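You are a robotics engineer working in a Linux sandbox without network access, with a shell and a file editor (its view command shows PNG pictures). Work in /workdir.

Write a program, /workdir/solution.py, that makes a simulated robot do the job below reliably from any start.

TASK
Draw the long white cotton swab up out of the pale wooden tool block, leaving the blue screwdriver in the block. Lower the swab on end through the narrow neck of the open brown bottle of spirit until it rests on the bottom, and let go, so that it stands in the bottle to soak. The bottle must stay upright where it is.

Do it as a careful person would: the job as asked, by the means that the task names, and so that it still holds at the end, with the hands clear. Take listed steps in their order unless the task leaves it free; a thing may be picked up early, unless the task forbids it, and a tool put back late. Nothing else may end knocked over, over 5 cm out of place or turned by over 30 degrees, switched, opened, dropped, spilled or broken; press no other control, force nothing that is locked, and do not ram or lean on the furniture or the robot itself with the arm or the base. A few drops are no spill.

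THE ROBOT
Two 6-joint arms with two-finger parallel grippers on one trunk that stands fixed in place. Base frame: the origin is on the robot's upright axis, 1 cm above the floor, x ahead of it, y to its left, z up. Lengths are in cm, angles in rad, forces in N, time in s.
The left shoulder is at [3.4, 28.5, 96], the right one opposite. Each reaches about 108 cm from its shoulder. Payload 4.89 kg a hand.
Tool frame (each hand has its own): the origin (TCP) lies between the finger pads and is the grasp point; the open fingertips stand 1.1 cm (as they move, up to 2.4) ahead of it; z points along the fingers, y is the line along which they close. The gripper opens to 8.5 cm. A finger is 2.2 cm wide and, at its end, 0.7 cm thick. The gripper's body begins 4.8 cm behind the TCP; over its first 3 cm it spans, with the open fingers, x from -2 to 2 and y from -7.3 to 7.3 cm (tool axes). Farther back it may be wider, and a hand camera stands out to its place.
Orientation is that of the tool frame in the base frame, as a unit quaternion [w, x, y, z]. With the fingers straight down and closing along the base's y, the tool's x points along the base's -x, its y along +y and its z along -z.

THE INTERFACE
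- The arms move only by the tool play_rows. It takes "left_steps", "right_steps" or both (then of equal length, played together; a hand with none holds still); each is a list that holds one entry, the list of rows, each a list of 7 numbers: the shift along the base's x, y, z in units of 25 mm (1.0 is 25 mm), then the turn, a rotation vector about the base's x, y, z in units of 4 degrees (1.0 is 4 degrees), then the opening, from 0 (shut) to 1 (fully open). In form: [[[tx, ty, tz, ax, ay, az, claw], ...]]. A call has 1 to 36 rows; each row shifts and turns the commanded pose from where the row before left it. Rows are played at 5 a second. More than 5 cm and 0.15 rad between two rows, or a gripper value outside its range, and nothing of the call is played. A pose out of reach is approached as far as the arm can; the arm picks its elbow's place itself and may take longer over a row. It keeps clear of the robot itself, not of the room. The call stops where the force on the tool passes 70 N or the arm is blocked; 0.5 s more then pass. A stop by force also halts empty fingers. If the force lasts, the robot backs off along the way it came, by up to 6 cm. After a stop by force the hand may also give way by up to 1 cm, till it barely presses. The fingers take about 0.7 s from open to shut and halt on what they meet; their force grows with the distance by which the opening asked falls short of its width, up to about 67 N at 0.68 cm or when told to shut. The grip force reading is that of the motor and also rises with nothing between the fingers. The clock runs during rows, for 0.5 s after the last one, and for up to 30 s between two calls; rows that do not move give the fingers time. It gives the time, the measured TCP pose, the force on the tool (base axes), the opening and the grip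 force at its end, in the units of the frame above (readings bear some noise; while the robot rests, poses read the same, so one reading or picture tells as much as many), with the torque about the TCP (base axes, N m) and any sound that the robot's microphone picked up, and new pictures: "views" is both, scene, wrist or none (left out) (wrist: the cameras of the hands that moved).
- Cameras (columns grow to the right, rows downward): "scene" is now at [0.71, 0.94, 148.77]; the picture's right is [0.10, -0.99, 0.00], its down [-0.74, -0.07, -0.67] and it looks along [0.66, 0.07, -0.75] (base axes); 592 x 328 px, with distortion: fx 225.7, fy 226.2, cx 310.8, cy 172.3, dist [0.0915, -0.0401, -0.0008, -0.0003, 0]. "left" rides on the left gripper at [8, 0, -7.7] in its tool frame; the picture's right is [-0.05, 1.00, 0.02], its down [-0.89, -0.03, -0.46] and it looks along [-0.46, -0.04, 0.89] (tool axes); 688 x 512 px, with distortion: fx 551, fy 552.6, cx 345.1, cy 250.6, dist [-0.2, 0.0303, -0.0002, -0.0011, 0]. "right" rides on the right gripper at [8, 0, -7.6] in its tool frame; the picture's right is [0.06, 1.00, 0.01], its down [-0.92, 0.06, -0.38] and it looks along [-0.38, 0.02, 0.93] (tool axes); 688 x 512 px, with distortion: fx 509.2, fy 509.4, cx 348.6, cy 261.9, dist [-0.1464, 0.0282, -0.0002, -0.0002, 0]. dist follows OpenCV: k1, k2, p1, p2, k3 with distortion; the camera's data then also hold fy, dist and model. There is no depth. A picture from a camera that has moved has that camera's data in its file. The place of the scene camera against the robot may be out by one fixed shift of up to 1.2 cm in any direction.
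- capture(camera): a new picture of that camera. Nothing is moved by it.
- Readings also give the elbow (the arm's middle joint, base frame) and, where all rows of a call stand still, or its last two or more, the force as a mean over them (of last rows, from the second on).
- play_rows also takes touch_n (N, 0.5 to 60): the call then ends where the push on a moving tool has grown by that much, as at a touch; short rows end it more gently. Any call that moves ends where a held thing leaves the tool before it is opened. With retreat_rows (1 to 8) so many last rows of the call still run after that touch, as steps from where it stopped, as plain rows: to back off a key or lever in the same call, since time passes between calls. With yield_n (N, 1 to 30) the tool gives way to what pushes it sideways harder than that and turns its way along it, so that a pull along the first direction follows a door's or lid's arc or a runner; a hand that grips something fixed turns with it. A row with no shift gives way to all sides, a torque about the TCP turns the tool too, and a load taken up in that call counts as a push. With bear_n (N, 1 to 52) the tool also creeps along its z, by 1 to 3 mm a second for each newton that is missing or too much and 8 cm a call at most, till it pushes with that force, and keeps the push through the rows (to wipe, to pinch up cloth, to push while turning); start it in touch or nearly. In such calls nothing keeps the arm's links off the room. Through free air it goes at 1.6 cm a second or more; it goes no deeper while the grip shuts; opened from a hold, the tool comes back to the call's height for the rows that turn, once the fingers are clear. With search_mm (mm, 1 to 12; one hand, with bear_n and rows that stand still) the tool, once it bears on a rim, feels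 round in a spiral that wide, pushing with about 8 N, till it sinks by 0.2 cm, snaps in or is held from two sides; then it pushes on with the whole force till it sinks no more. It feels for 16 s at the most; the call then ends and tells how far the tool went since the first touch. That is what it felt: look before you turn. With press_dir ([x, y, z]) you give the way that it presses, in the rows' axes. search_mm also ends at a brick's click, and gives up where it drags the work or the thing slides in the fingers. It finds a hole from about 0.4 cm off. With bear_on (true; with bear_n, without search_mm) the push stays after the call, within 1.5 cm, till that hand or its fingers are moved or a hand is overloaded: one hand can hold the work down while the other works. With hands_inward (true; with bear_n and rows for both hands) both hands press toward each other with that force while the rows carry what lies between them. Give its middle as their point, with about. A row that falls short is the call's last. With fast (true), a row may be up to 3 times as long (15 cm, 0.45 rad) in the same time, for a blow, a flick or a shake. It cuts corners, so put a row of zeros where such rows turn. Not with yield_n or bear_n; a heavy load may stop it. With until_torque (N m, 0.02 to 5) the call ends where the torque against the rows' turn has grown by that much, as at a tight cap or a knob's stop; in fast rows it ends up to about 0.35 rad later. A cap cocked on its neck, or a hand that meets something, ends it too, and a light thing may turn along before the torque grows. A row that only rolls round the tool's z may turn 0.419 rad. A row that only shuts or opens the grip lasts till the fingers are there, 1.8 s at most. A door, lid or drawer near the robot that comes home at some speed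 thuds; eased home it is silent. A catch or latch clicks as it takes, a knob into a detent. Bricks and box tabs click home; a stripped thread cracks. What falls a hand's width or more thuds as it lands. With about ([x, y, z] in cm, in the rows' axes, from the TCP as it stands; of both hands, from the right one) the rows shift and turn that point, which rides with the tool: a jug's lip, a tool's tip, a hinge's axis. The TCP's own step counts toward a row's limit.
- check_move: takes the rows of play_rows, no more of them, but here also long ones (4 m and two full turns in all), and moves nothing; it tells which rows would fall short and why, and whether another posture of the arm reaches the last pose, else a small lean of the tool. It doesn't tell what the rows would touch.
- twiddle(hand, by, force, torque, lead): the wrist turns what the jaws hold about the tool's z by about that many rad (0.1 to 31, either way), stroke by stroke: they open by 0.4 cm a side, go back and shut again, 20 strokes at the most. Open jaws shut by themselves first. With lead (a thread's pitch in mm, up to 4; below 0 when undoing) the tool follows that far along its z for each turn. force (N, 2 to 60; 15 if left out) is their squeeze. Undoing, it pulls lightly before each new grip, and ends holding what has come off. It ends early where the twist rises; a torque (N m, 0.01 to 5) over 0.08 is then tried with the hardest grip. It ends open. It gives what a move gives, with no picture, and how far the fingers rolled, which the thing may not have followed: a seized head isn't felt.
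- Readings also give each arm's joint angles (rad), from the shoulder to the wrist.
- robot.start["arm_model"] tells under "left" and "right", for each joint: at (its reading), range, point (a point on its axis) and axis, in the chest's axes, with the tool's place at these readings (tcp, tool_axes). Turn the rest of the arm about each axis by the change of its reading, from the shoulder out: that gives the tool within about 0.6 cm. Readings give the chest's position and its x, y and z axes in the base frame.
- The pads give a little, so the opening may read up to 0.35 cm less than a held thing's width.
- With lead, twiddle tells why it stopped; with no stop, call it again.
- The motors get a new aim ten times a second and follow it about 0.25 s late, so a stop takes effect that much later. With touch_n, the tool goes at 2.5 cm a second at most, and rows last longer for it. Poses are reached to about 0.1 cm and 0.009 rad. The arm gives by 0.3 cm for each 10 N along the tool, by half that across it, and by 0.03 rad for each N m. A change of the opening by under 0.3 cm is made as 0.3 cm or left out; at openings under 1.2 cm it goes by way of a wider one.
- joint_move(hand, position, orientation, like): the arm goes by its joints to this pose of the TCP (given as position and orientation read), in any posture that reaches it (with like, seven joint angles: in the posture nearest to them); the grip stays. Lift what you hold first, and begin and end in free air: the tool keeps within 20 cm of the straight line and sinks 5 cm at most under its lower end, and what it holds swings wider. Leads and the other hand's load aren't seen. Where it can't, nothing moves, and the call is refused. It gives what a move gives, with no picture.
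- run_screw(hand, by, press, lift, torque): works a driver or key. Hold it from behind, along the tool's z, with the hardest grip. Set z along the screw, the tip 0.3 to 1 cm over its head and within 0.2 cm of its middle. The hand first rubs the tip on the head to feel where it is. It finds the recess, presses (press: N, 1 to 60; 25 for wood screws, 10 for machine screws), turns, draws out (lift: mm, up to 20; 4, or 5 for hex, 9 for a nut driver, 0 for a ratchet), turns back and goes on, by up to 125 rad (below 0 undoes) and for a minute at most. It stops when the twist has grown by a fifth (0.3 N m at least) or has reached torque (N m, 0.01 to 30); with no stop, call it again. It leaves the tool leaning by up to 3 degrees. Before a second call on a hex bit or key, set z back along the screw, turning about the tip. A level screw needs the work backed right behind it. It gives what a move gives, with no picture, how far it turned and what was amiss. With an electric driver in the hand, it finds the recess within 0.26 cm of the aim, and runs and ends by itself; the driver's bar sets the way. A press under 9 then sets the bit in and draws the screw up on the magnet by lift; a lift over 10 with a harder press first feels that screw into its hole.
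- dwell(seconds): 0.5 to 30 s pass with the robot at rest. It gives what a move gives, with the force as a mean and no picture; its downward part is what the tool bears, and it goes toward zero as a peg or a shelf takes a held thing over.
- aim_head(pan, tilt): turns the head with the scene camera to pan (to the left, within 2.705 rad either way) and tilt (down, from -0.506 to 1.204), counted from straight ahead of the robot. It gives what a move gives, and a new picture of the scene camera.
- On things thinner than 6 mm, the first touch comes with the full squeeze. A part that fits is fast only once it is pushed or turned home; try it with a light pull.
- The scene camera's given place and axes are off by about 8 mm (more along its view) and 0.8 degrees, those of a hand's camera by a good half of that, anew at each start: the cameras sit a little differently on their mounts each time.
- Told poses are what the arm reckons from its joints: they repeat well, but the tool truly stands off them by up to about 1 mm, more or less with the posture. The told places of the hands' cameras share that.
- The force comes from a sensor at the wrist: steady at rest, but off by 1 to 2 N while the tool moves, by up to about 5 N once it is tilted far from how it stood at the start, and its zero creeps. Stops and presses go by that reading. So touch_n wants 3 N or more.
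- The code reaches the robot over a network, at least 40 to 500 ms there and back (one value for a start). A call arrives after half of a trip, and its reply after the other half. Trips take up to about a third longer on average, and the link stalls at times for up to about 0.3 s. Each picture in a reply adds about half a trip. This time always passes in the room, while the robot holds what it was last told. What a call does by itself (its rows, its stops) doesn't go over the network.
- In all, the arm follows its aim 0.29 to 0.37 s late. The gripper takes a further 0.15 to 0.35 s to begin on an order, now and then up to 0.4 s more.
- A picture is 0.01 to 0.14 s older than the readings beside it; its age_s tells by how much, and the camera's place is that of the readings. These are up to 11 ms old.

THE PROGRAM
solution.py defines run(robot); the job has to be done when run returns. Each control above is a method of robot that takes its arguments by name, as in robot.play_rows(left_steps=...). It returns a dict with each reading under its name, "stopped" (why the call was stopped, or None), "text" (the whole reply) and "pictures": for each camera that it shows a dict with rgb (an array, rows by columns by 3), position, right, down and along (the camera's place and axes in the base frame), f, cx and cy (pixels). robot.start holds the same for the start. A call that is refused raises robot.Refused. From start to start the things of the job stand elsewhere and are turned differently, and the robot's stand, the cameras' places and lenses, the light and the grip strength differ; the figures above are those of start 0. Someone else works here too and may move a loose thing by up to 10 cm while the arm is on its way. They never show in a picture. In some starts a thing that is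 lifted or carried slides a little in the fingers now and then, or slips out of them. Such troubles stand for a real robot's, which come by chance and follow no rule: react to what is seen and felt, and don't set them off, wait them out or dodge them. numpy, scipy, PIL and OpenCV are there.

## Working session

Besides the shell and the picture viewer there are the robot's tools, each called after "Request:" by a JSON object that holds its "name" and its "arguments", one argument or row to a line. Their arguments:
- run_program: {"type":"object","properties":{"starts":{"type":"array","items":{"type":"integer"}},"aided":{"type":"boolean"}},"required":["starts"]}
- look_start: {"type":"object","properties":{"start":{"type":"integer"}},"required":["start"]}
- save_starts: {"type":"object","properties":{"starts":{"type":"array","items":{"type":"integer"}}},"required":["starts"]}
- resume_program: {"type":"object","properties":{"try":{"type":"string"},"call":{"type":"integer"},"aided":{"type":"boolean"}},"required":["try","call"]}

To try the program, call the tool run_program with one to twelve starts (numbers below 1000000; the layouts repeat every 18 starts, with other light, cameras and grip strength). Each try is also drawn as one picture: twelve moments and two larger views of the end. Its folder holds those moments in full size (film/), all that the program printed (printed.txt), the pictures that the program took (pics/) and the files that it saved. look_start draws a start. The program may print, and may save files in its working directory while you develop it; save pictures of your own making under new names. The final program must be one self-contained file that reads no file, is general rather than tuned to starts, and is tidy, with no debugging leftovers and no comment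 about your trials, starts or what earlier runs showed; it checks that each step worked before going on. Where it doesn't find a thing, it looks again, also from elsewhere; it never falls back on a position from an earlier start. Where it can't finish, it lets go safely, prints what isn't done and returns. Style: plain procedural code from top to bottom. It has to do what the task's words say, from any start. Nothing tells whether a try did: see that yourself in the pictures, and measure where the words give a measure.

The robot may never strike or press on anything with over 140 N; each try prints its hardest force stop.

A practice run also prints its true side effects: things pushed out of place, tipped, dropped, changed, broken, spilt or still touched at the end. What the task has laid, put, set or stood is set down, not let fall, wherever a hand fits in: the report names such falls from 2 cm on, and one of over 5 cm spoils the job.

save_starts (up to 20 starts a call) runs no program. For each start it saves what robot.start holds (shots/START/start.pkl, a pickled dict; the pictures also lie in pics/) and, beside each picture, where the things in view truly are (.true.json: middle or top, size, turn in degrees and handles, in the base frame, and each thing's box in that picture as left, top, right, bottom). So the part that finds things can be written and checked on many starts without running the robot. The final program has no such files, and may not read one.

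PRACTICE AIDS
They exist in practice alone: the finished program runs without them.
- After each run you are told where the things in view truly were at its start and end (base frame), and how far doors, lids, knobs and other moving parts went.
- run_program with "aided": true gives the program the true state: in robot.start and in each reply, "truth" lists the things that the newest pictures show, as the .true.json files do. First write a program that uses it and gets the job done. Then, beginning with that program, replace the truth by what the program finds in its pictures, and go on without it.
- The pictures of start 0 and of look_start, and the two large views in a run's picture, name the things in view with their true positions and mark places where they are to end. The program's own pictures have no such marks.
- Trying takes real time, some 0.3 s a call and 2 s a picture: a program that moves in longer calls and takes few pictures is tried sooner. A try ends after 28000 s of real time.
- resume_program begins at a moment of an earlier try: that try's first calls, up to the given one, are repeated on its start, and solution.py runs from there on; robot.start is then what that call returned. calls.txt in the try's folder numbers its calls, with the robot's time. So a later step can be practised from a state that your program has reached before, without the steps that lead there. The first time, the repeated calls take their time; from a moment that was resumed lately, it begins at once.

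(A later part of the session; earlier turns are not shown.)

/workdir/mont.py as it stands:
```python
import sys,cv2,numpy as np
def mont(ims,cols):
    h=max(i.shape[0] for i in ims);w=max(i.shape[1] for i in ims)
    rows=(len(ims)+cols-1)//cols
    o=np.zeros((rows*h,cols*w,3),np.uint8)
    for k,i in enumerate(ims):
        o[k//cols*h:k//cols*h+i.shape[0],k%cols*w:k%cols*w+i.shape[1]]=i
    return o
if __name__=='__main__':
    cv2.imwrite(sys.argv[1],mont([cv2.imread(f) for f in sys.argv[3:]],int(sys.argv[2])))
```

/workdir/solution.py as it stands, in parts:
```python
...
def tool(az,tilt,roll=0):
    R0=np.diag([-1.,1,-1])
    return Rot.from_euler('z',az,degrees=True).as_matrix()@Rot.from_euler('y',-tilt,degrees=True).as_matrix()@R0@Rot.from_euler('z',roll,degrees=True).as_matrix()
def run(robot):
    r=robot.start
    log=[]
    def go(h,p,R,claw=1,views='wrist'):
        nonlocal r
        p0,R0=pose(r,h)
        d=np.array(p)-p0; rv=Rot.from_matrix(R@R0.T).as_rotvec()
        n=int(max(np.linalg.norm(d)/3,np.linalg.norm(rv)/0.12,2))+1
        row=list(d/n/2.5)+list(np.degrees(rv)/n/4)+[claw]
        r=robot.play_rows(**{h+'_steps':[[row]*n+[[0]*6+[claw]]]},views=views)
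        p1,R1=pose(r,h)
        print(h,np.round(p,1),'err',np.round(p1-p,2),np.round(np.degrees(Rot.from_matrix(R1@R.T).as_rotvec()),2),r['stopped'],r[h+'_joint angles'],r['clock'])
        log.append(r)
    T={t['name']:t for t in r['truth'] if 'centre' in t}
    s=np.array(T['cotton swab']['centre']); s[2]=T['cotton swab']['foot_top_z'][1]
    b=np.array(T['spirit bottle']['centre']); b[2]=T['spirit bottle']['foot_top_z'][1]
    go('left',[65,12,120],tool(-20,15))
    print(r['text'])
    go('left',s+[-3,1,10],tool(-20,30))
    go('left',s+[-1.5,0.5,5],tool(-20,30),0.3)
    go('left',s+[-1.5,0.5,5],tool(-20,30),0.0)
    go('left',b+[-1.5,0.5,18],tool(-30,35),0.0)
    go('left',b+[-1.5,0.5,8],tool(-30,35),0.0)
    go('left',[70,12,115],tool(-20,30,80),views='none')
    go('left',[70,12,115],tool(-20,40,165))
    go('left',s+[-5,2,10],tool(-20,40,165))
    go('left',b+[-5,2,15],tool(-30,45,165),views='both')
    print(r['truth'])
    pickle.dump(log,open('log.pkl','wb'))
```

Request:
{"name": "run_program", "arguments": {
  "starts": [0],
  "aided": true
}}

```text
start 0: the program ran to its end; ended at 28 s after 10 calls; force stops 0; side effects: none; picture: runs/003_start0/film.png
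truly, at the start (base frame, cm): cotton swab middle [90.5, 4.5, 85.4], turned 126.0 degrees; spirit bottle top [84.0, -14.1, 77.5], turned -106.0 degrees; spirit bottle middle [84.0, -14.1, 83.6], turned -106.0 degrees; yellow polishing cloth middle [66.9, 43.0, 77.2], its own corners [[52.9, 43.4, 77.2], [66.1, 29.3, 77.2], [80.3, 42.5, 77.2], [67.1, 56.6, 77.2]], 100% lying open; toothbrush middle [86.5, 13.9, 78.0], turned 60.0 degrees
truly, at the end (base frame, cm): cotton swab middle [90.5, 4.5, 85.4], turned 126.0 degrees; spirit bottle top [84.0, -14.1, 77.5], turned -106.0 degrees; spirit bottle middle [84.0, -14.1, 83.6], turned -106.0 degrees; small screwdriver middle [98.1, 11.0, 83.9], turned -34.0 degrees; wooden tool block middle [94.1, 8.1, 79.2], turned -54.0 degrees; toothbrush middle [86.5, 13.9, 78.0], turned 60.0 degrees; spirit bottle cap middle [101.5, -34.0, 77.9], turned -21.0 degrees
0.0, 0.0, 1.0, 0.0]
right_ft_force: [-0.2, 0.3, 0.0]
right_ft_torque: [-0.05, -0.03, 0.0]
right_opening: 8.51
right_grip_force: 0.0
right_joint angles: [0.012, 0.276, 0.0, 1.606, 1.881, 1.571, 0.012]
right_elbow: [17.6, -41.2, 136.91]
left joints allow a turn about the tool's z of: [2.967, -3.142]
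chest position: [-0.01, 0.0, 96.0]
chest axes: [[1.0, 0.0, 0.0001], [0.0, 1.0, 0.0], [-0.0001, 0.0, 1.0]]
head pan, tilt: [0.101, 0.841]
left [ 87.5   5.5 103.1] err [-0.02  0.04 -0.03] [ 0.05  0.08 -0.15] None [0.258, 0.75, 0.0, 1.025, 2.295, 1.525, -0.08] 5.8
left [89.   5.  98.1] err [ 0.   -0.03  0.07] [0.04 0.11 0.34] None [0.26, 0.827, 0.0, 1.016, 2.363, 1.531, -0.07] 7.7
left [89.   5.  98.1] err [ 0.02 -0.06 -0.03] [ 0.02  0.09 -0.04] None [0.26, 0.829, 0.0, 1.018, 2.365, 1.525, -0.079] 9.7
left [ 82.5 -13.6 108.1] err [-0.03  0.03  0.  ] [-0.3  -0.1   0.02] None [0.48, 0.86, 0.0, 0.752, 2.227, 1.543, -0.033] 12.7
left [ 82.5 -13.6  98.1] err [ 0.03  0.   -0.04] [ 0.21 -0.01  0.03] None [0.482, 0.911, 0.0, 0.913, 2.433, 1.55, -0.037] 14.8
left [ 70  12 115] err [ 0.01  0.02 -0.02] [-0.09 -0.05 -0.1 ] None [0.225, 0.23, 0.0, 1.504, 2.258, 1.508, -1.504] 18.5
left [ 70  12 115] err [ 0.04 -0.02  0.02] [0.06 0.17 0.49] None [0.22, 0.194, 0.0, 1.646, 2.532, 1.494, -2.972] 22.3
left [ 85.5   6.5 103.1] err [ 0.07  0.06 -0.02] [ 0.14 -0.02 -0.44] None [0.246, 0.663, 0.0, 1.281, 2.639, 1.501, -2.967] 25.1
left [ 79.  -12.1 105.1] err [ 0.01 -0.12  0.04] [-0.05 -0.17  0.2 ] None [0.485, 0.733, 0.0, 1.161, 2.683, 1.546, -2.906] 27.8
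[{'name': 'cotton swab', 'centre': [90.5, 4.5, 85.4], 'size': [0.5, 0.5, 15.5], 'yaw': 126.0, 'tilt': 172, 'foot_top_z': [77.7, 93.1]}, {'name': 'spirit bottle', 'top': [84.0, -14.1, 77.5], 'size': [3.4, 3.4], 'yaw': -106.0}, {'name': 'spirit bottle', 'centre': [84.0, -14.1, 83.6], 'size': [5.1, 5.1, 13.0], 'yaw': -106.0, 'tilt': 0, 'foot_top_z': [77.1, 90.1]}, {'name': 'small screwdriver', 'centre': [98.1, 11.0, 83.9], 'size': [1.3, 1.2, 11.9], 'yaw': -34.0, 'tilt': 0, 'foot_top_z': [77.9, 89.8]}, {'name': 'wooden tool block', 'centre': [94.1, 8.1, 79.2], 'size': [5.2, 13.2, 4.1], 'yaw': -54.0, 'tilt': 0, 'foot_top_z': [77.1, 81.2]}, {'name': 'toothbrush', 'centre': [86.5, 13.9, 78.0], 'size': [20.7, 1.7, 1.8], 'yaw': 60.0, 'tilt': 0, 'foot_top_z': [77.1, 78.9], 'handles': [[84.4, 10.3, 77.6]]}, {'name': 'spirit bottle cap', 'centre': [101.5, -34.0, 77.9], 'size': [3.0, 3.0, 1.7], 'yaw': -21.0, 'tilt': 0, 'foot_top_z': [77.1, 78.7]}]
```

```bash
cd /workdir; ls -R runs/003_start0; head -20 runs/003_start0/printed.txt; cat runs/003_start0/calls.txt | cut -c1-200; python3 mont.py tmp/a.png 3 runs/003_start0/pics/00[1-9]_left.png runs/003_start0/pics/010_left.png
```

```text
runs/003_start0:
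calls.txt
film
film.png
log.pkl
pics
printed.txt
solution.py

runs/003_start0/film:
00_0s.png
01_6s.png
02_6s.png
03_13s.png
04_13s.png
05_18s.png
06_18s.png
07_25s.png
08_25s.png
09_28s.png
10_28s.png
11_28s.png

runs/003_start0/pics:
000_left.json
000_left.png
000_right.json
000_right.png
000_scene.json
000_scene.png
001_left.json
001_left.png
002_left.json
002_left.png
004_left.json
004_left.png
005_left.json
005_left.png
006_left.json
006_left.png
008_left.json
008_left.png
011_left.json
011_left.png
012_left.json
012_left.png
014_left.json
014_left.png
014_scene.json
014_scene.png
left [ 65  12 120] err [-0.03 -0.01  0.03] [-0.04 -0.05 -0.1 ] None [0.257, 0.23, 0.0, 1.253, 1.745, 1.546, -0.091] 2.4
clock: 2.4
left_position: [64.97, 11.99, 120.03]
left_orientation: [0.129, 0.173, 0.976, -0.023]
left_ft_force: [-0.1, -0.5, 0.0]
left_ft_torque: [0.05, -0.02, 0.03]
left_opening: 8.51
left_grip_force: 0.0
left_joint angles: [0.257, 0.23, 0.0, 1.253, 1.745, 1.546, -0.091]
left_elbow: [15.2, 38.89, 137.41]
right_position: [64.69, -27.9, 100.7]
right_orientation: [0.0, 0.0, 1.0, 0.0]
right_ft_force: [-0.2, 0.3, 0.0]
right_ft_torque: [-0.05, -0.03, 0.0]
right_opening: 8.51
right_grip_force: 0.0
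right_joint angles: [0.012, 0.276, 0.0, 1.606, 1.881, 1.571, 0.012]
right_elbow: [17.6, -41.2, 136.91]
left joints allow a turn about the tool's z of: [2.967, -3.142]
chest position: [-0.01, 0.0, 96.0]
1 2.4 s play_rows
2 5.8 s play_rows
3 7.7 s play_rows
4 9.7 s play_rows
5 12.7 s play_rows
6 14.8 s play_rows
7 18.5 s play_rows
8 22.3 s play_rows
9 25.1 s play_rows
10 27.8 s play_rows[ WARN:0@0.077] global loadsave.cpp:275 findDecoder imread_('runs/003_start0/pics/010_left.png'): can't open/read file: check file path/integrity
Traceback (most recent call last):
  File "/workdir/mont.py", line 10, in <module>
    cv2.imwrite(sys.argv[1],mont([cv2.imread(f) for f in sys.argv[3:]],int(sys.argv[2])))
                            ~~~~^^^^^^^^^^^^^^^^^^^^^^^^^^^^^^^^^^^^^^^^^^^^^^^^^^^^^^^^
  File "/workdir/mont.py", line 3, in mont
    h=max(i.shape[0] for i in ims);w=max(i.shape[1] for i in ims)
  File "/workdir/mont.py", line 3, in <genexpr>
    h=max(i.shape[0] for i in ims);w=max(i.shape[1] for i in ims)
          ^^^^^^^
AttributeError: 'NoneType' object has no attribute 'shape'
```

View /workdir/tmp/a.png

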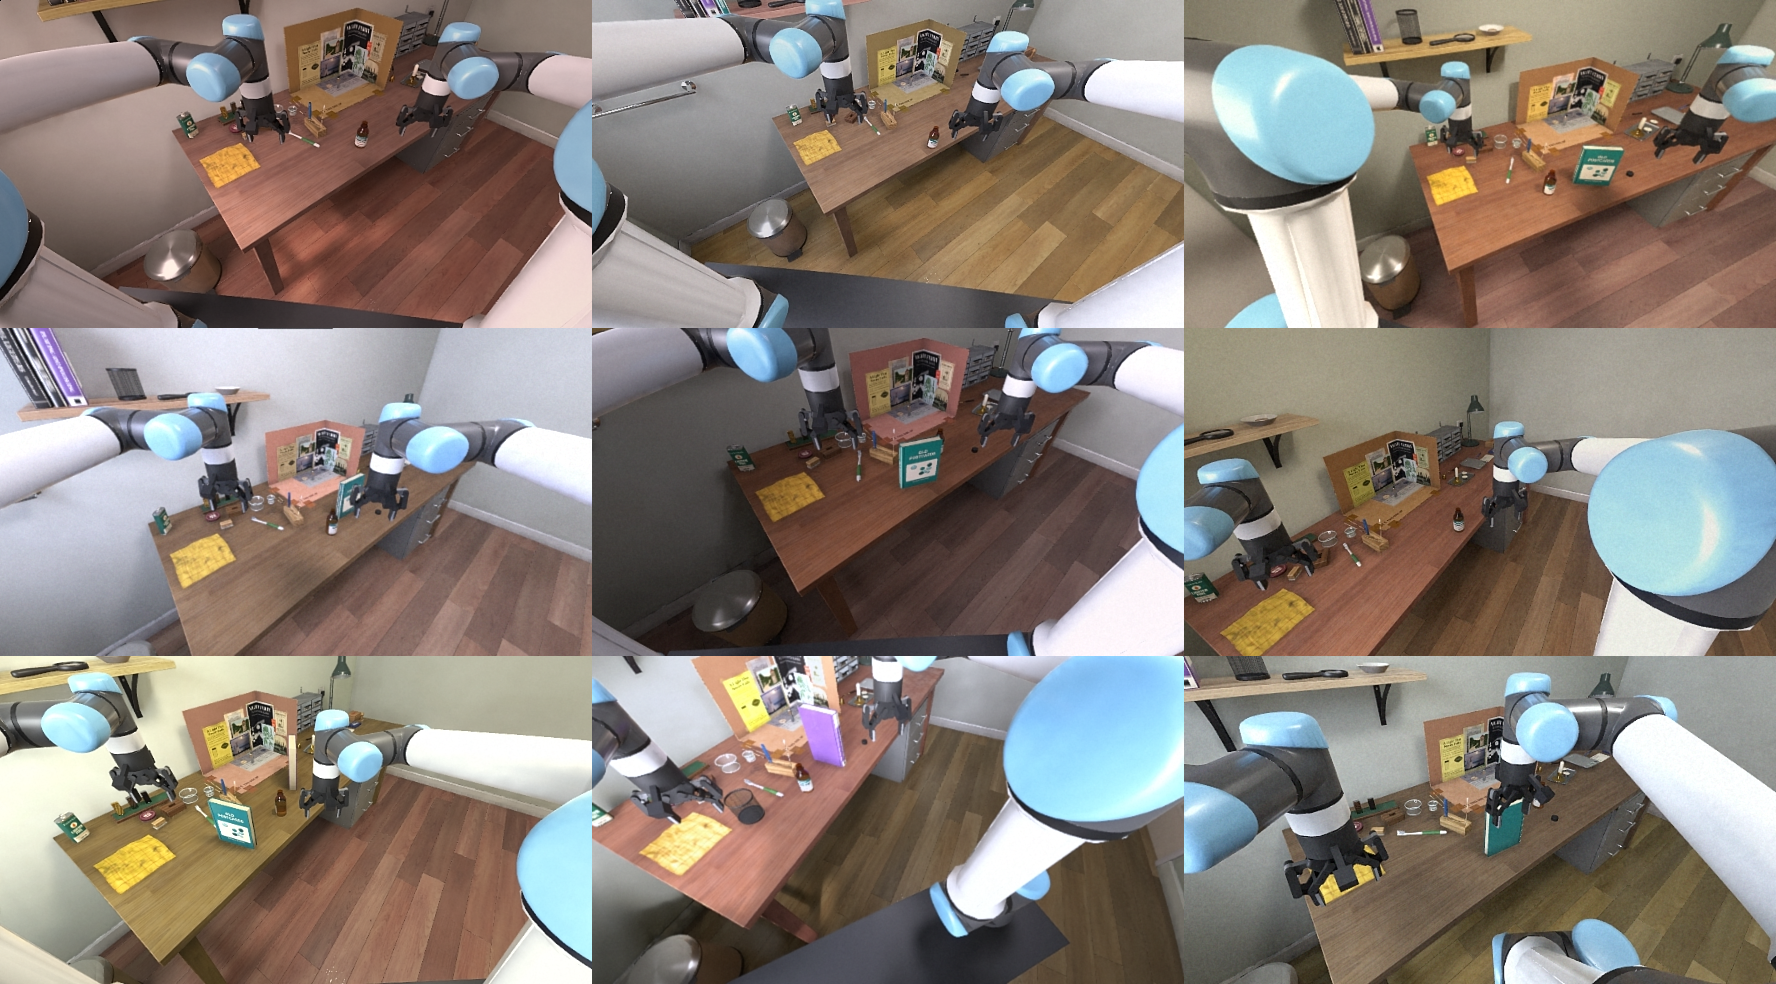

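View /workdir/runs/003_start0/film.png

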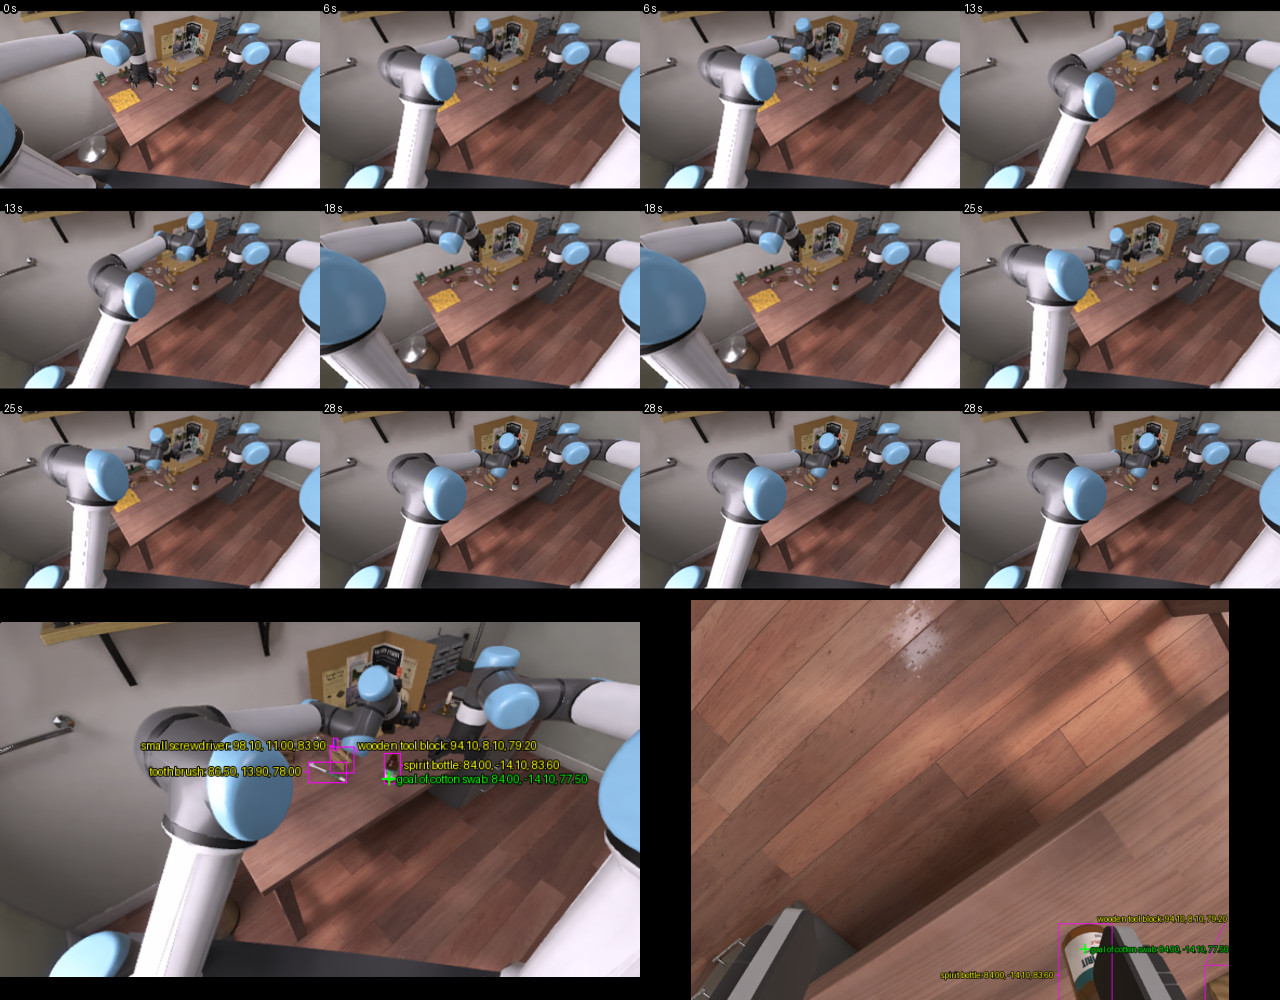

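```bash
cd /workdir; python3 mont.py tmp/a.png 3 runs/003_start0/pics/0{01,02,04,05,06,08,11,12,14}_left.png
```

```text
(no output)
```

View /workdir/tmp/a.png

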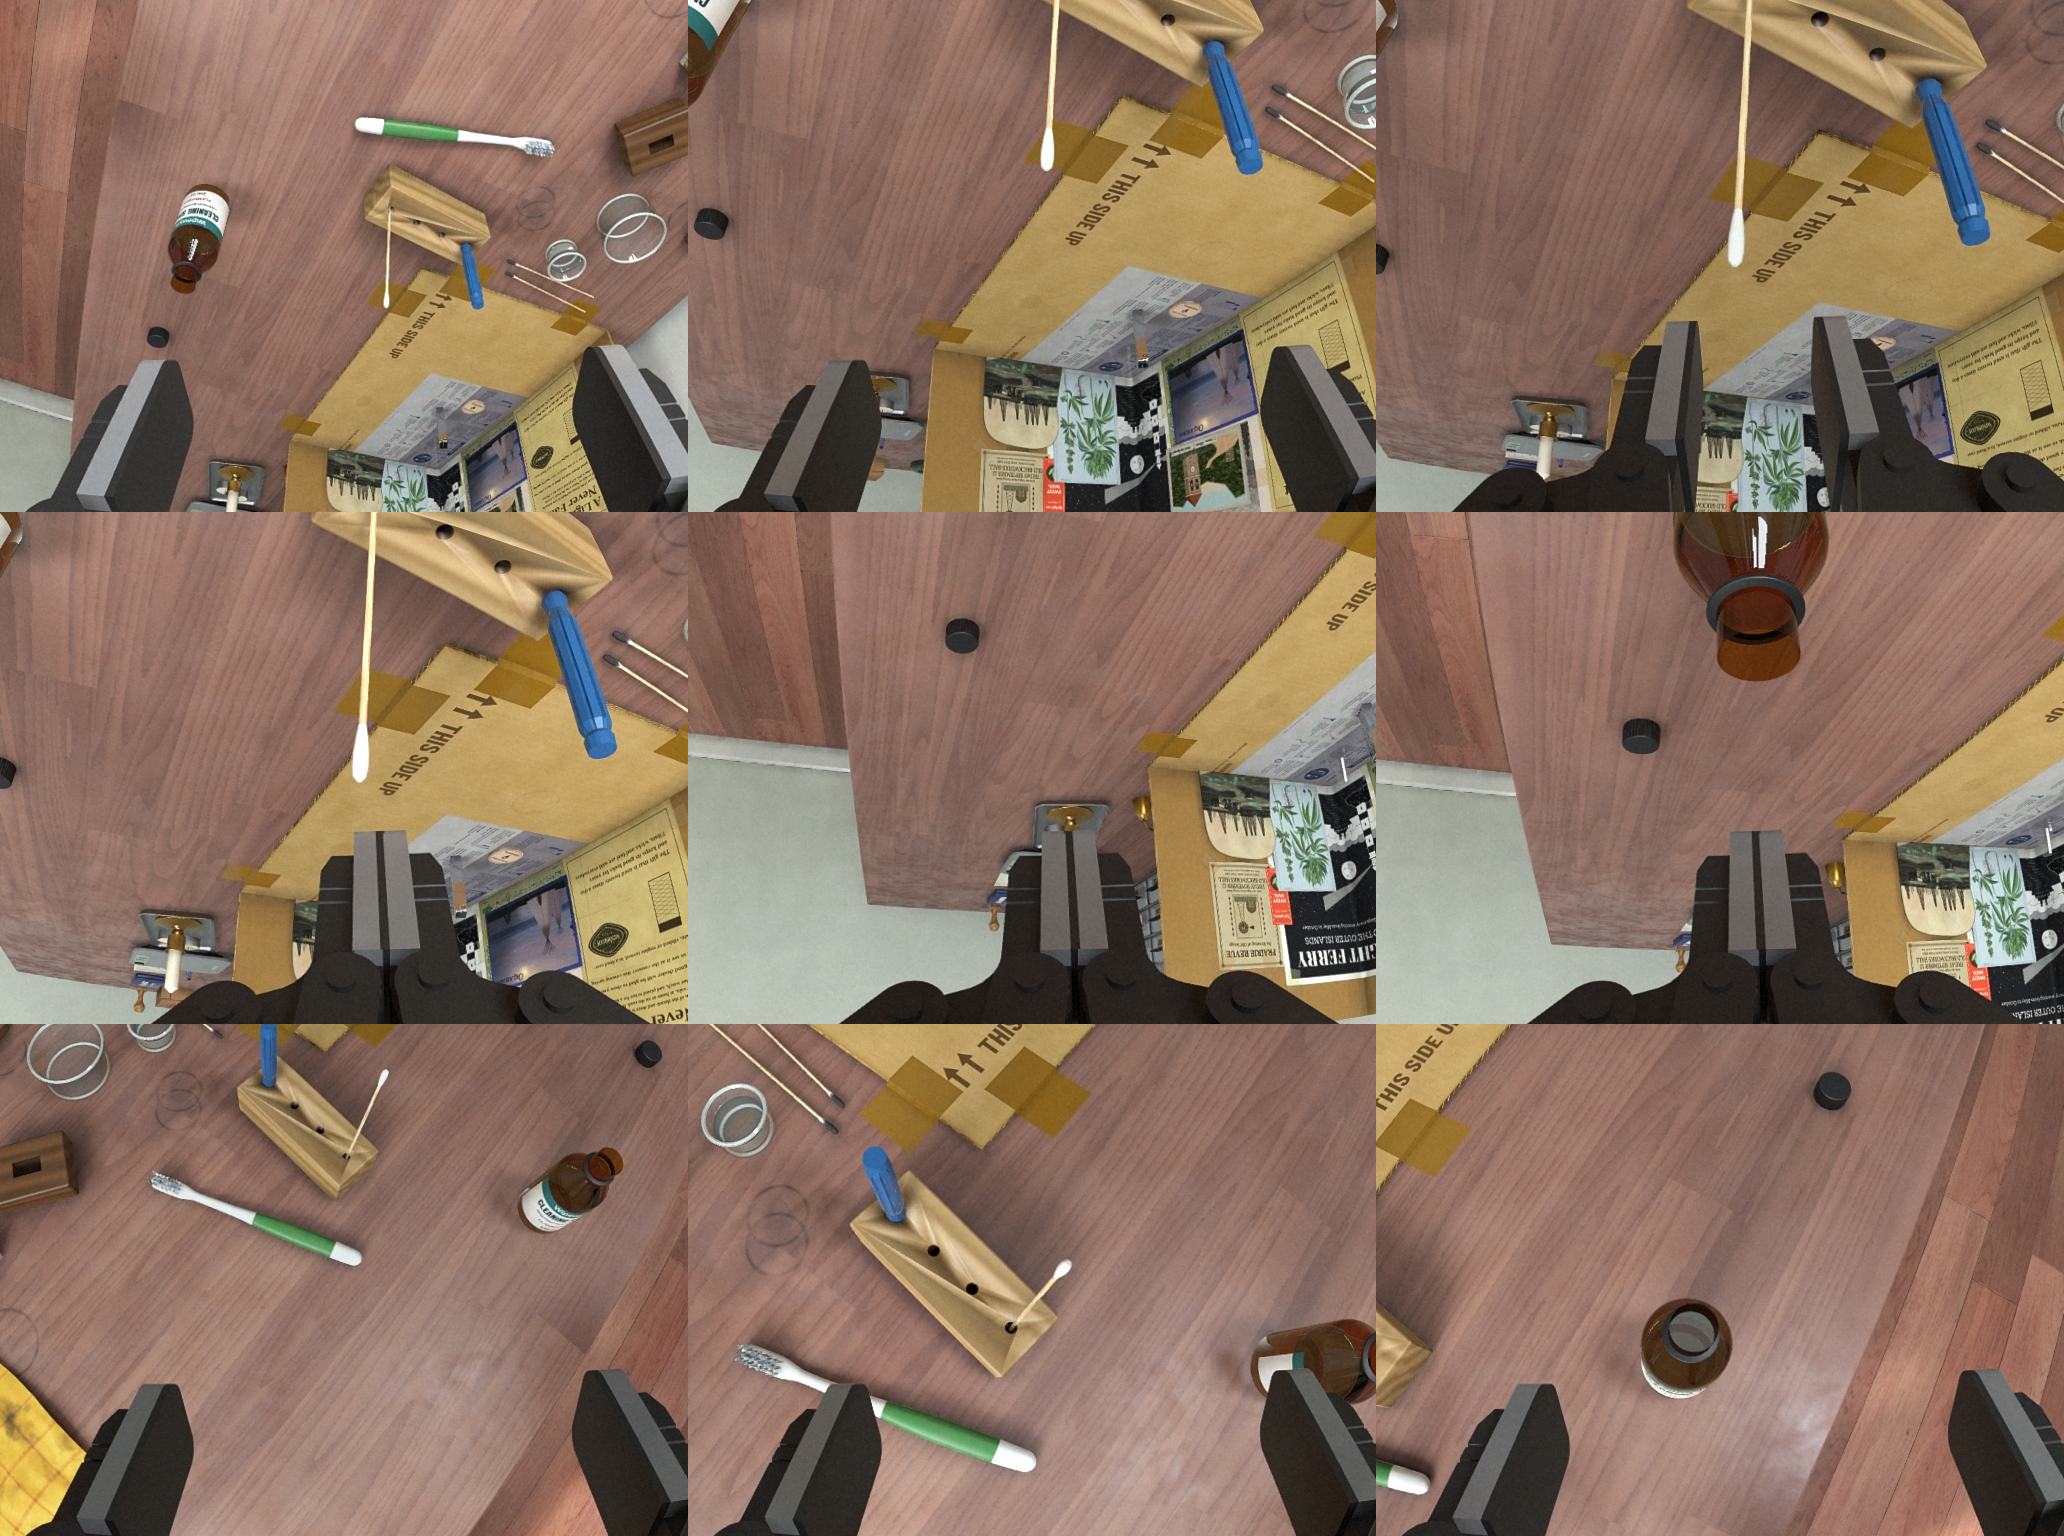

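```bash
cd /workdir; cat > cam.py <<'E'
import numpy as np,cv2,json
def load(f):
    c=json.load(open(f[:-4]+'.json'))
    c={k:(np.array(v) if isinstance(v,list) else v) for k,v in c.items()}
    c['rgb']=cv2.imread(f)[:,:,::-1].copy(); return c
def K(c): return np.array([[c['f'],0,c['cx']],[0,c['fy'],c['cy']],[0,0,1.]])
def RR(c): return np.array([c['right'],c['down'],c['along']])
def ray(c,uv):
    p=cv2.undistortPointsIter(np.array(uv,float).reshape(-1,1,2),K(c),c['dist'],None,None,(3,30,1e-8)).reshape(-1,2)
    d=np.c_[p,np.ones(len(p))]@RR(c); return (d/np.linalg.norm(d,axis=1,keepdims=True)).squeeze()
def proj(c,P):
    q=(np.array(P,float).reshape(-1,3)-c['position'])@RR(c).T
    return cv2.projectPoints(q,np.zeros(3),np.zeros(3),K(c),c['dist'])[0].reshape(-1,2)
def tri(obs):
    A=0;b=0
    for c,uv in obs:
        d=ray(c,uv);M=np.eye(3)-np.outer(d,d);A=A+M;b=b+M@c['position']
    return np.linalg.solve(A,b)
E
python3 -c "
from cam import *
L=lambda n:load(f'runs/003_start0/pics/{n:03d}_left.png')
o=[(L(1),(386,306)),(L(2),(359,168)),(L(5),(360,268)),(L(12),(378,240)),(L(11),(385,47))]
p=tri(o);print(p,[proj(c,p)-uv for c,uv in o])
o=[(L(1),(390,208)),(L(12),(325,302)),(L(11),(347,131))]
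p=tri(o);print(p,[proj(c,p)-uv for c,uv in o])
o=[(L(1),(183,284)),(L(8),(382,146)),(L(11),(611,135)),(L(14),(318,299))]
p=tri(o);print(p,[proj(c,p)-uv for c,uv in o])
"
```

```text
[91.40716071  3.6992613  92.75608242] [array([[-2.45820216,  2.58319539]]), array([[-4.60448813,  1.67172373]]), array([[-6.50481797, -0.76755005]]), array([[-7.83790385, -1.58747353]]), array([[-4.43032751,  2.47273848]])]
[90.53140803  4.8820826  80.2766712 ] [array([[-3.89305776,  2.31414971]]), array([[-3.75299234, -1.76073914]]), array([[-2.481561  ,  2.76922765]])]
[ 84.45104041 -14.33021203  89.72916465] [array([[-2.34153112,  3.3308679 ]]), array([[-8.98834239,  2.32476959]]), array([[-5.53759729,  2.60577461]]), array([[-3.53828989, -0.61553021]])]
```

```bash
cd /workdir; python3 - <<'E'
s=open('solution.py').read()
i=s.index("    go('left',[65,12,120]")
s=s[:i]+'''    a=np.radians(T['cotton swab']['yaw']+180); u=np.array([np.cos(a)*np.sin(.14),np.sin(a)*np.sin(.14),np.cos(.14)])
    top=np.array(T['cotton swab']['centre'])+u*T['cotton swab']['size'][2]/2
    R0=tool(-25,22)
    Q=Rot.align_vectors([u],[[0,0,1]])[0].as_matrix()
    R=Q@R0
    g=top-u*0.5-R[:,2]*1.3
    go('left',[70,12,110],R,0.35,views='none')
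    go('left',g+u*5,R,0.35)
    go('left',g,R,0.35)
    go('left',g,R,0.0)
    print(r['text'])
    go('left',g+u*5,R,0.0)
    go('left',[75,0,112],tool(-25,22),0.0)
    go('right',[60,-20,100],tool(45,40),1,views='both')
    go('right',[65,-10,105],tool(45,50),1,views='both')
    print(r['truth'])
    pickle.dump(log,open('log.pkl','wb'))
'''
open('solution.py','w').write(s)
E
```

```text
(no output)
```

Request:
{"name": "run_program", "arguments": {
  "starts": [0],
  "aided": true
}}

```text
start 0: the program ran to its end; ended at 20 s after 8 calls; force stops 0; side effects: swab is still touched; picture: runs/004_start0/film.png
truly, at the start (base frame, cm): cotton swab middle [90.5, 4.5, 85.4], turned 126.0 degrees; spirit bottle top [84.0, -14.1, 77.5], turned -106.0 degrees; spirit bottle middle [84.0, -14.1, 83.6], turned -106.0 degrees; yellow polishing cloth middle [66.9, 43.0, 77.2], its own corners [[52.9, 43.4, 77.2], [66.1, 29.3, 77.2], [80.3, 42.5, 77.2], [67.1, 56.6, 77.2]], 100% lying open; toothbrush middle [86.5, 13.9, 78.0], turned 60.0 degrees
truly, at the end (base frame, cm): cotton swab middle [75.4, -0.2, 103.5], turned 125.0 degrees; spirit bottle top [84.0, -14.1, 77.5], turned -106.0 degrees; spirit bottle middle [84.0, -14.1, 83.6], turned -106.0 degrees; small screwdriver middle [98.1, 11.0, 83.9], turned -34.0 degrees; toothbrush middle [86.5, 13.9, 78.0], turned 60.0 degrees; wooden tool block middle [94.1, 8.1, 79.2], turned -54.0 degrees
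49, 0.0, 1.354, 1.974, 1.585, -0.201] 2.4
left [91.2  3.2 98.8] err [-0.05 -0.02 -0.08] [-0.16 -0.03 -0.04] None [0.29, 1.08, 0.0, 0.405, 1.754, 1.593, -0.162] 5.5
left [90.8  3.7 93.8] err [-0.02  0.    0.11] [ 0.33 -0.02 -0.09] None [0.288, 1.054, 0.0, 0.578, 1.899, 1.6, -0.168] 7.4
left [90.8  3.7 93.8] err [-0.04  0.04 -0.  ] [-0.03 -0.06 -0.14] None [0.286, 1.051, 0.0, 0.588, 1.908, 1.595, -0.169] 9.4
clock: 9.4
left_position: [90.71, 3.79, 93.83]
left_orientation: [0.135, 0.222, 0.966, 0.004]
left_ft_force: [0.4, 0.3, 2.4]
left_ft_torque: [0.1, 0.06, 0.02]
left_opening: 0.45
left_grip_force: 62.3
left_joint angles: [0.286, 1.051, 0.0, 0.588, 1.908, 1.595, -0.169]
left_elbow: [41.2, 30.88, 117.09]
right_position: [64.7, -27.89, 100.7]
right_orientation: [0.0, 0.0, 1.0, 0.0]
right_ft_force: [-0.5, -0.3, -0.1]
right_ft_torque: [0.03, -0.08, -0.01]
right_opening: 8.51
right_grip_force: 0.0
right_joint angles: [0.012, 0.276, 0.0, 1.606, 1.881, 1.571, 0.012]
right_elbow: [17.6, -41.22, 136.88]
left joints allow a turn about the tool's z of: [2.793, -3.142]
chest position: [-0.01, 0.0, 96.0]
chest axes: [[1.0, 0.0, 0.0], [0.0, 1.0, 0.0], [0.0, 0.0, 1.0]]
head pan, tilt: [0.101, 0.841]
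left [91.2  3.2 98.8] err [ 0.07 -0.01 -0.02] [-0.11 -0.04  0.44] None [0.29, 1.089, 0.0, 0.387, 1.745, 1.597, -0.155] 11.3
left [ 75   0 112] err [-0.05 -0.01 -0.07] [ 0.07  0.12 -0.07] None [0.374, 0.546, 0.0, 1.066, 1.995, 1.548, -0.058] 14.3
right [ 60 -20 100] err [0.   0.04 0.  ] [-0.19 -0.21  0.06] None [-0.054, 0.075, 0.0, 2.18, 2.768, 1.073, -0.709] 17.5
right [ 65 -10 105] err [0.05 0.   0.01] [ 0.26  0.36 -0.21] None [0.115, 0.222, 0.0, 1.998, 2.969, 1.073, -0.466] 19.9
[{'name': 'cotton swab', 'centre': [75.4, -0.2, 103.5], 'size': [0.5, 0.5, 15.5], 'yaw': 125.0, 'tilt': 180, 'foot_top_z': [95.7, 111.2]}, {'name': 'spirit bottle', 'top': [84.0, -14.1, 77.5], 'size': [3.4, 3.4], 'yaw': -106.0}, {'name': 'spirit bottle', 'centre': [84.0, -14.1, 83.6], 'size': [5.1, 5.1, 13.0], 'yaw': -106.0, 'tilt': 0, 'foot_top_z': [77.1, 90.1]}, {'name': 'small screwdriver', 'centre': [98.1, 11.0, 83.9], 'size': [1.3, 1.2, 11.9], 'yaw': -34.0, 'tilt': 0, 'foot_top_z': [77.9, 89.8]}, {'name': 'toothbrush', 'centre': [86.5, 13.9, 78.0], 'size': [20.7, 1.7, 1.8], 'yaw': 60.0, 'tilt': 0, 'foot_top_z': [77.1, 78.9], 'handles': [[84.4, 10.3, 77.6]]}, {'name': 'wooden tool block', 'centre': [94.1, 8.1, 79.2], 'size': [5.2, 13.2, 4.1], 'yaw': -54.0, 'tilt': 0, 'foot_top_z': [77.1, 81.2]}]
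```

```bash
cd /workdir; ls runs/004_start0/pics/*.png; python3 mont.py tmp/a.png 3 $(ls runs/004_start0/pics/*t.png | grep -v 000_ | tail -6)
```

```text
runs/004_start0/pics/000_left.png
runs/004_start0/pics/000_right.png
runs/004_start0/pics/000_scene.png
runs/004_start0/pics/002_left.png
runs/004_start0/pics/004_left.png
runs/004_start0/pics/005_left.png
runs/004_start0/pics/006_left.png
runs/004_start0/pics/008_left.png
runs/004_start0/pics/009_right.png
runs/004_start0/pics/009_scene.png
runs/004_start0/pics/010_right.png
runs/004_start0/pics/010_scene.png
```

View /workdir/tmp/a.png

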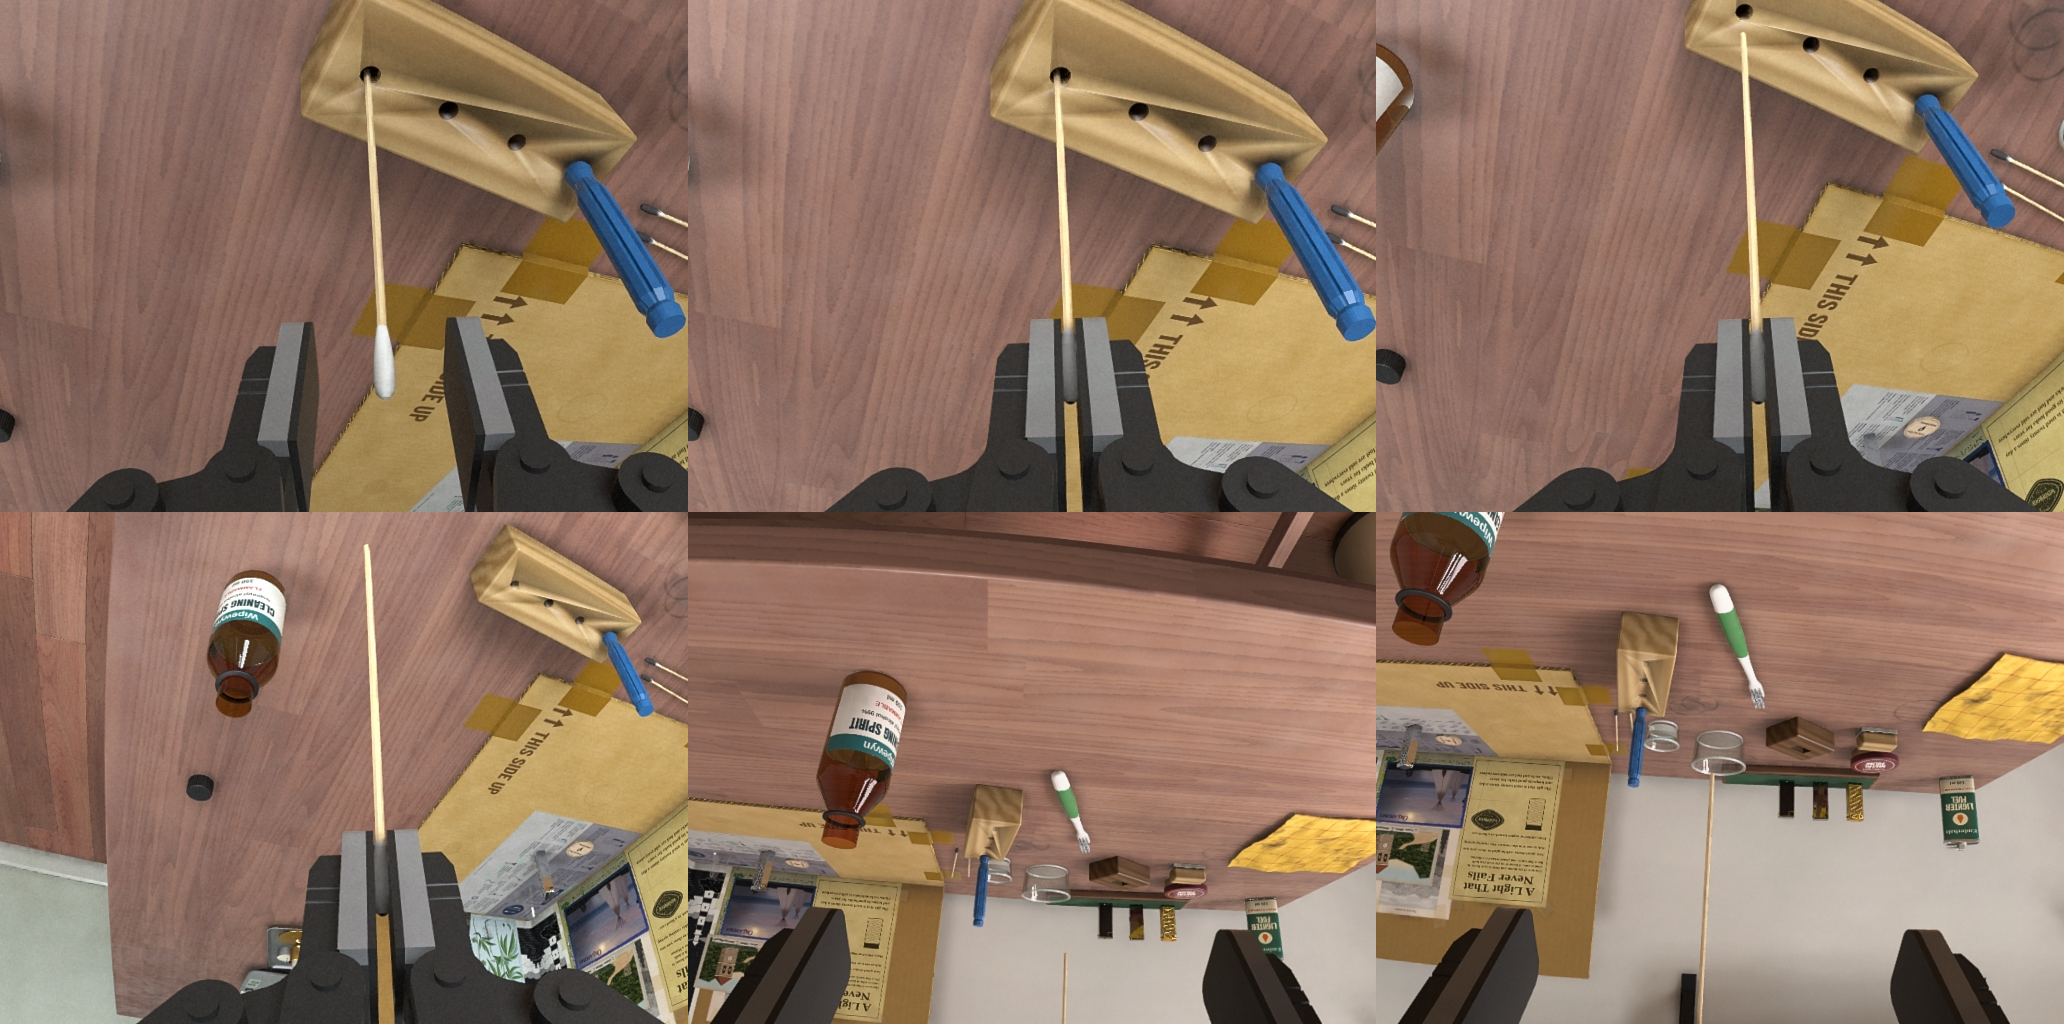

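Request:
{"name": "save_starts", "arguments": {
  "starts": [18,19,20,21,22,23,24,25,26,27,28,29,30,31,32,33,34,35]
}}

```text
shots/18: start.pkl, pics/000_scene.true.json, pics/000_right.true.json, pics/000_left.true.json
shots/19: start.pkl, pics/000_scene.true.json, pics/000_right.true.json, pics/000_left.true.json
shots/20: start.pkl, pics/000_scene.true.json, pics/000_right.true.json, pics/000_left.true.json
shots/21: start.pkl, pics/000_scene.true.json, pics/000_right.true.json, pics/000_left.true.json
shots/22: start.pkl, pics/000_scene.true.json, pics/000_right.true.json, pics/000_left.true.json
shots/23: start.pkl, pics/000_scene.true.json, pics/000_right.true.json, pics/000_left.true.json
shots/24: start.pkl, pics/000_scene.true.json, pics/000_right.true.json, pics/000_left.true.json
shots/25: start.pkl, pics/000_scene.true.json, pics/000_right.true.json, pics/000_left.true.json
shots/26: start.pkl, pics/000_scene.true.json, pics/000_right.true.json, pics/000_left.true.json
shots/27: start.pkl, pics/000_scene.true.json, pics/000_right.true.json, pics/000_left.true.json
shots/28: start.pkl, pics/000_scene.true.json, pics/000_right.true.json, pics/000_left.true.json
shots/29: start.pkl, pics/000_scene.true.json, pics/000_right.true.json, pics/000_left.true.json
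shots/30: start.pkl, pics/000_scene.true.json, pics/000_right.true.json, pics/000_left.true.json
shots/31: start.pkl, pics/000_scene.true.json, pics/000_right.true.json, pics/000_left.true.json
shots/32: start.pkl, pics/000_scene.true.json, pics/000_right.true.json, pics/000_left.true.json
shots/33: start.pkl, pics/000_scene.true.json, pics/000_right.true.json, pics/000_left.true.json
shots/34: start.pkl, pics/000_scene.true.json, pics/000_right.true.json, pics/000_left.true.json
shots/35: start.pkl, pics/000_scene.true.json, pics/000_right.true.json, pics/000_left.true.json
```

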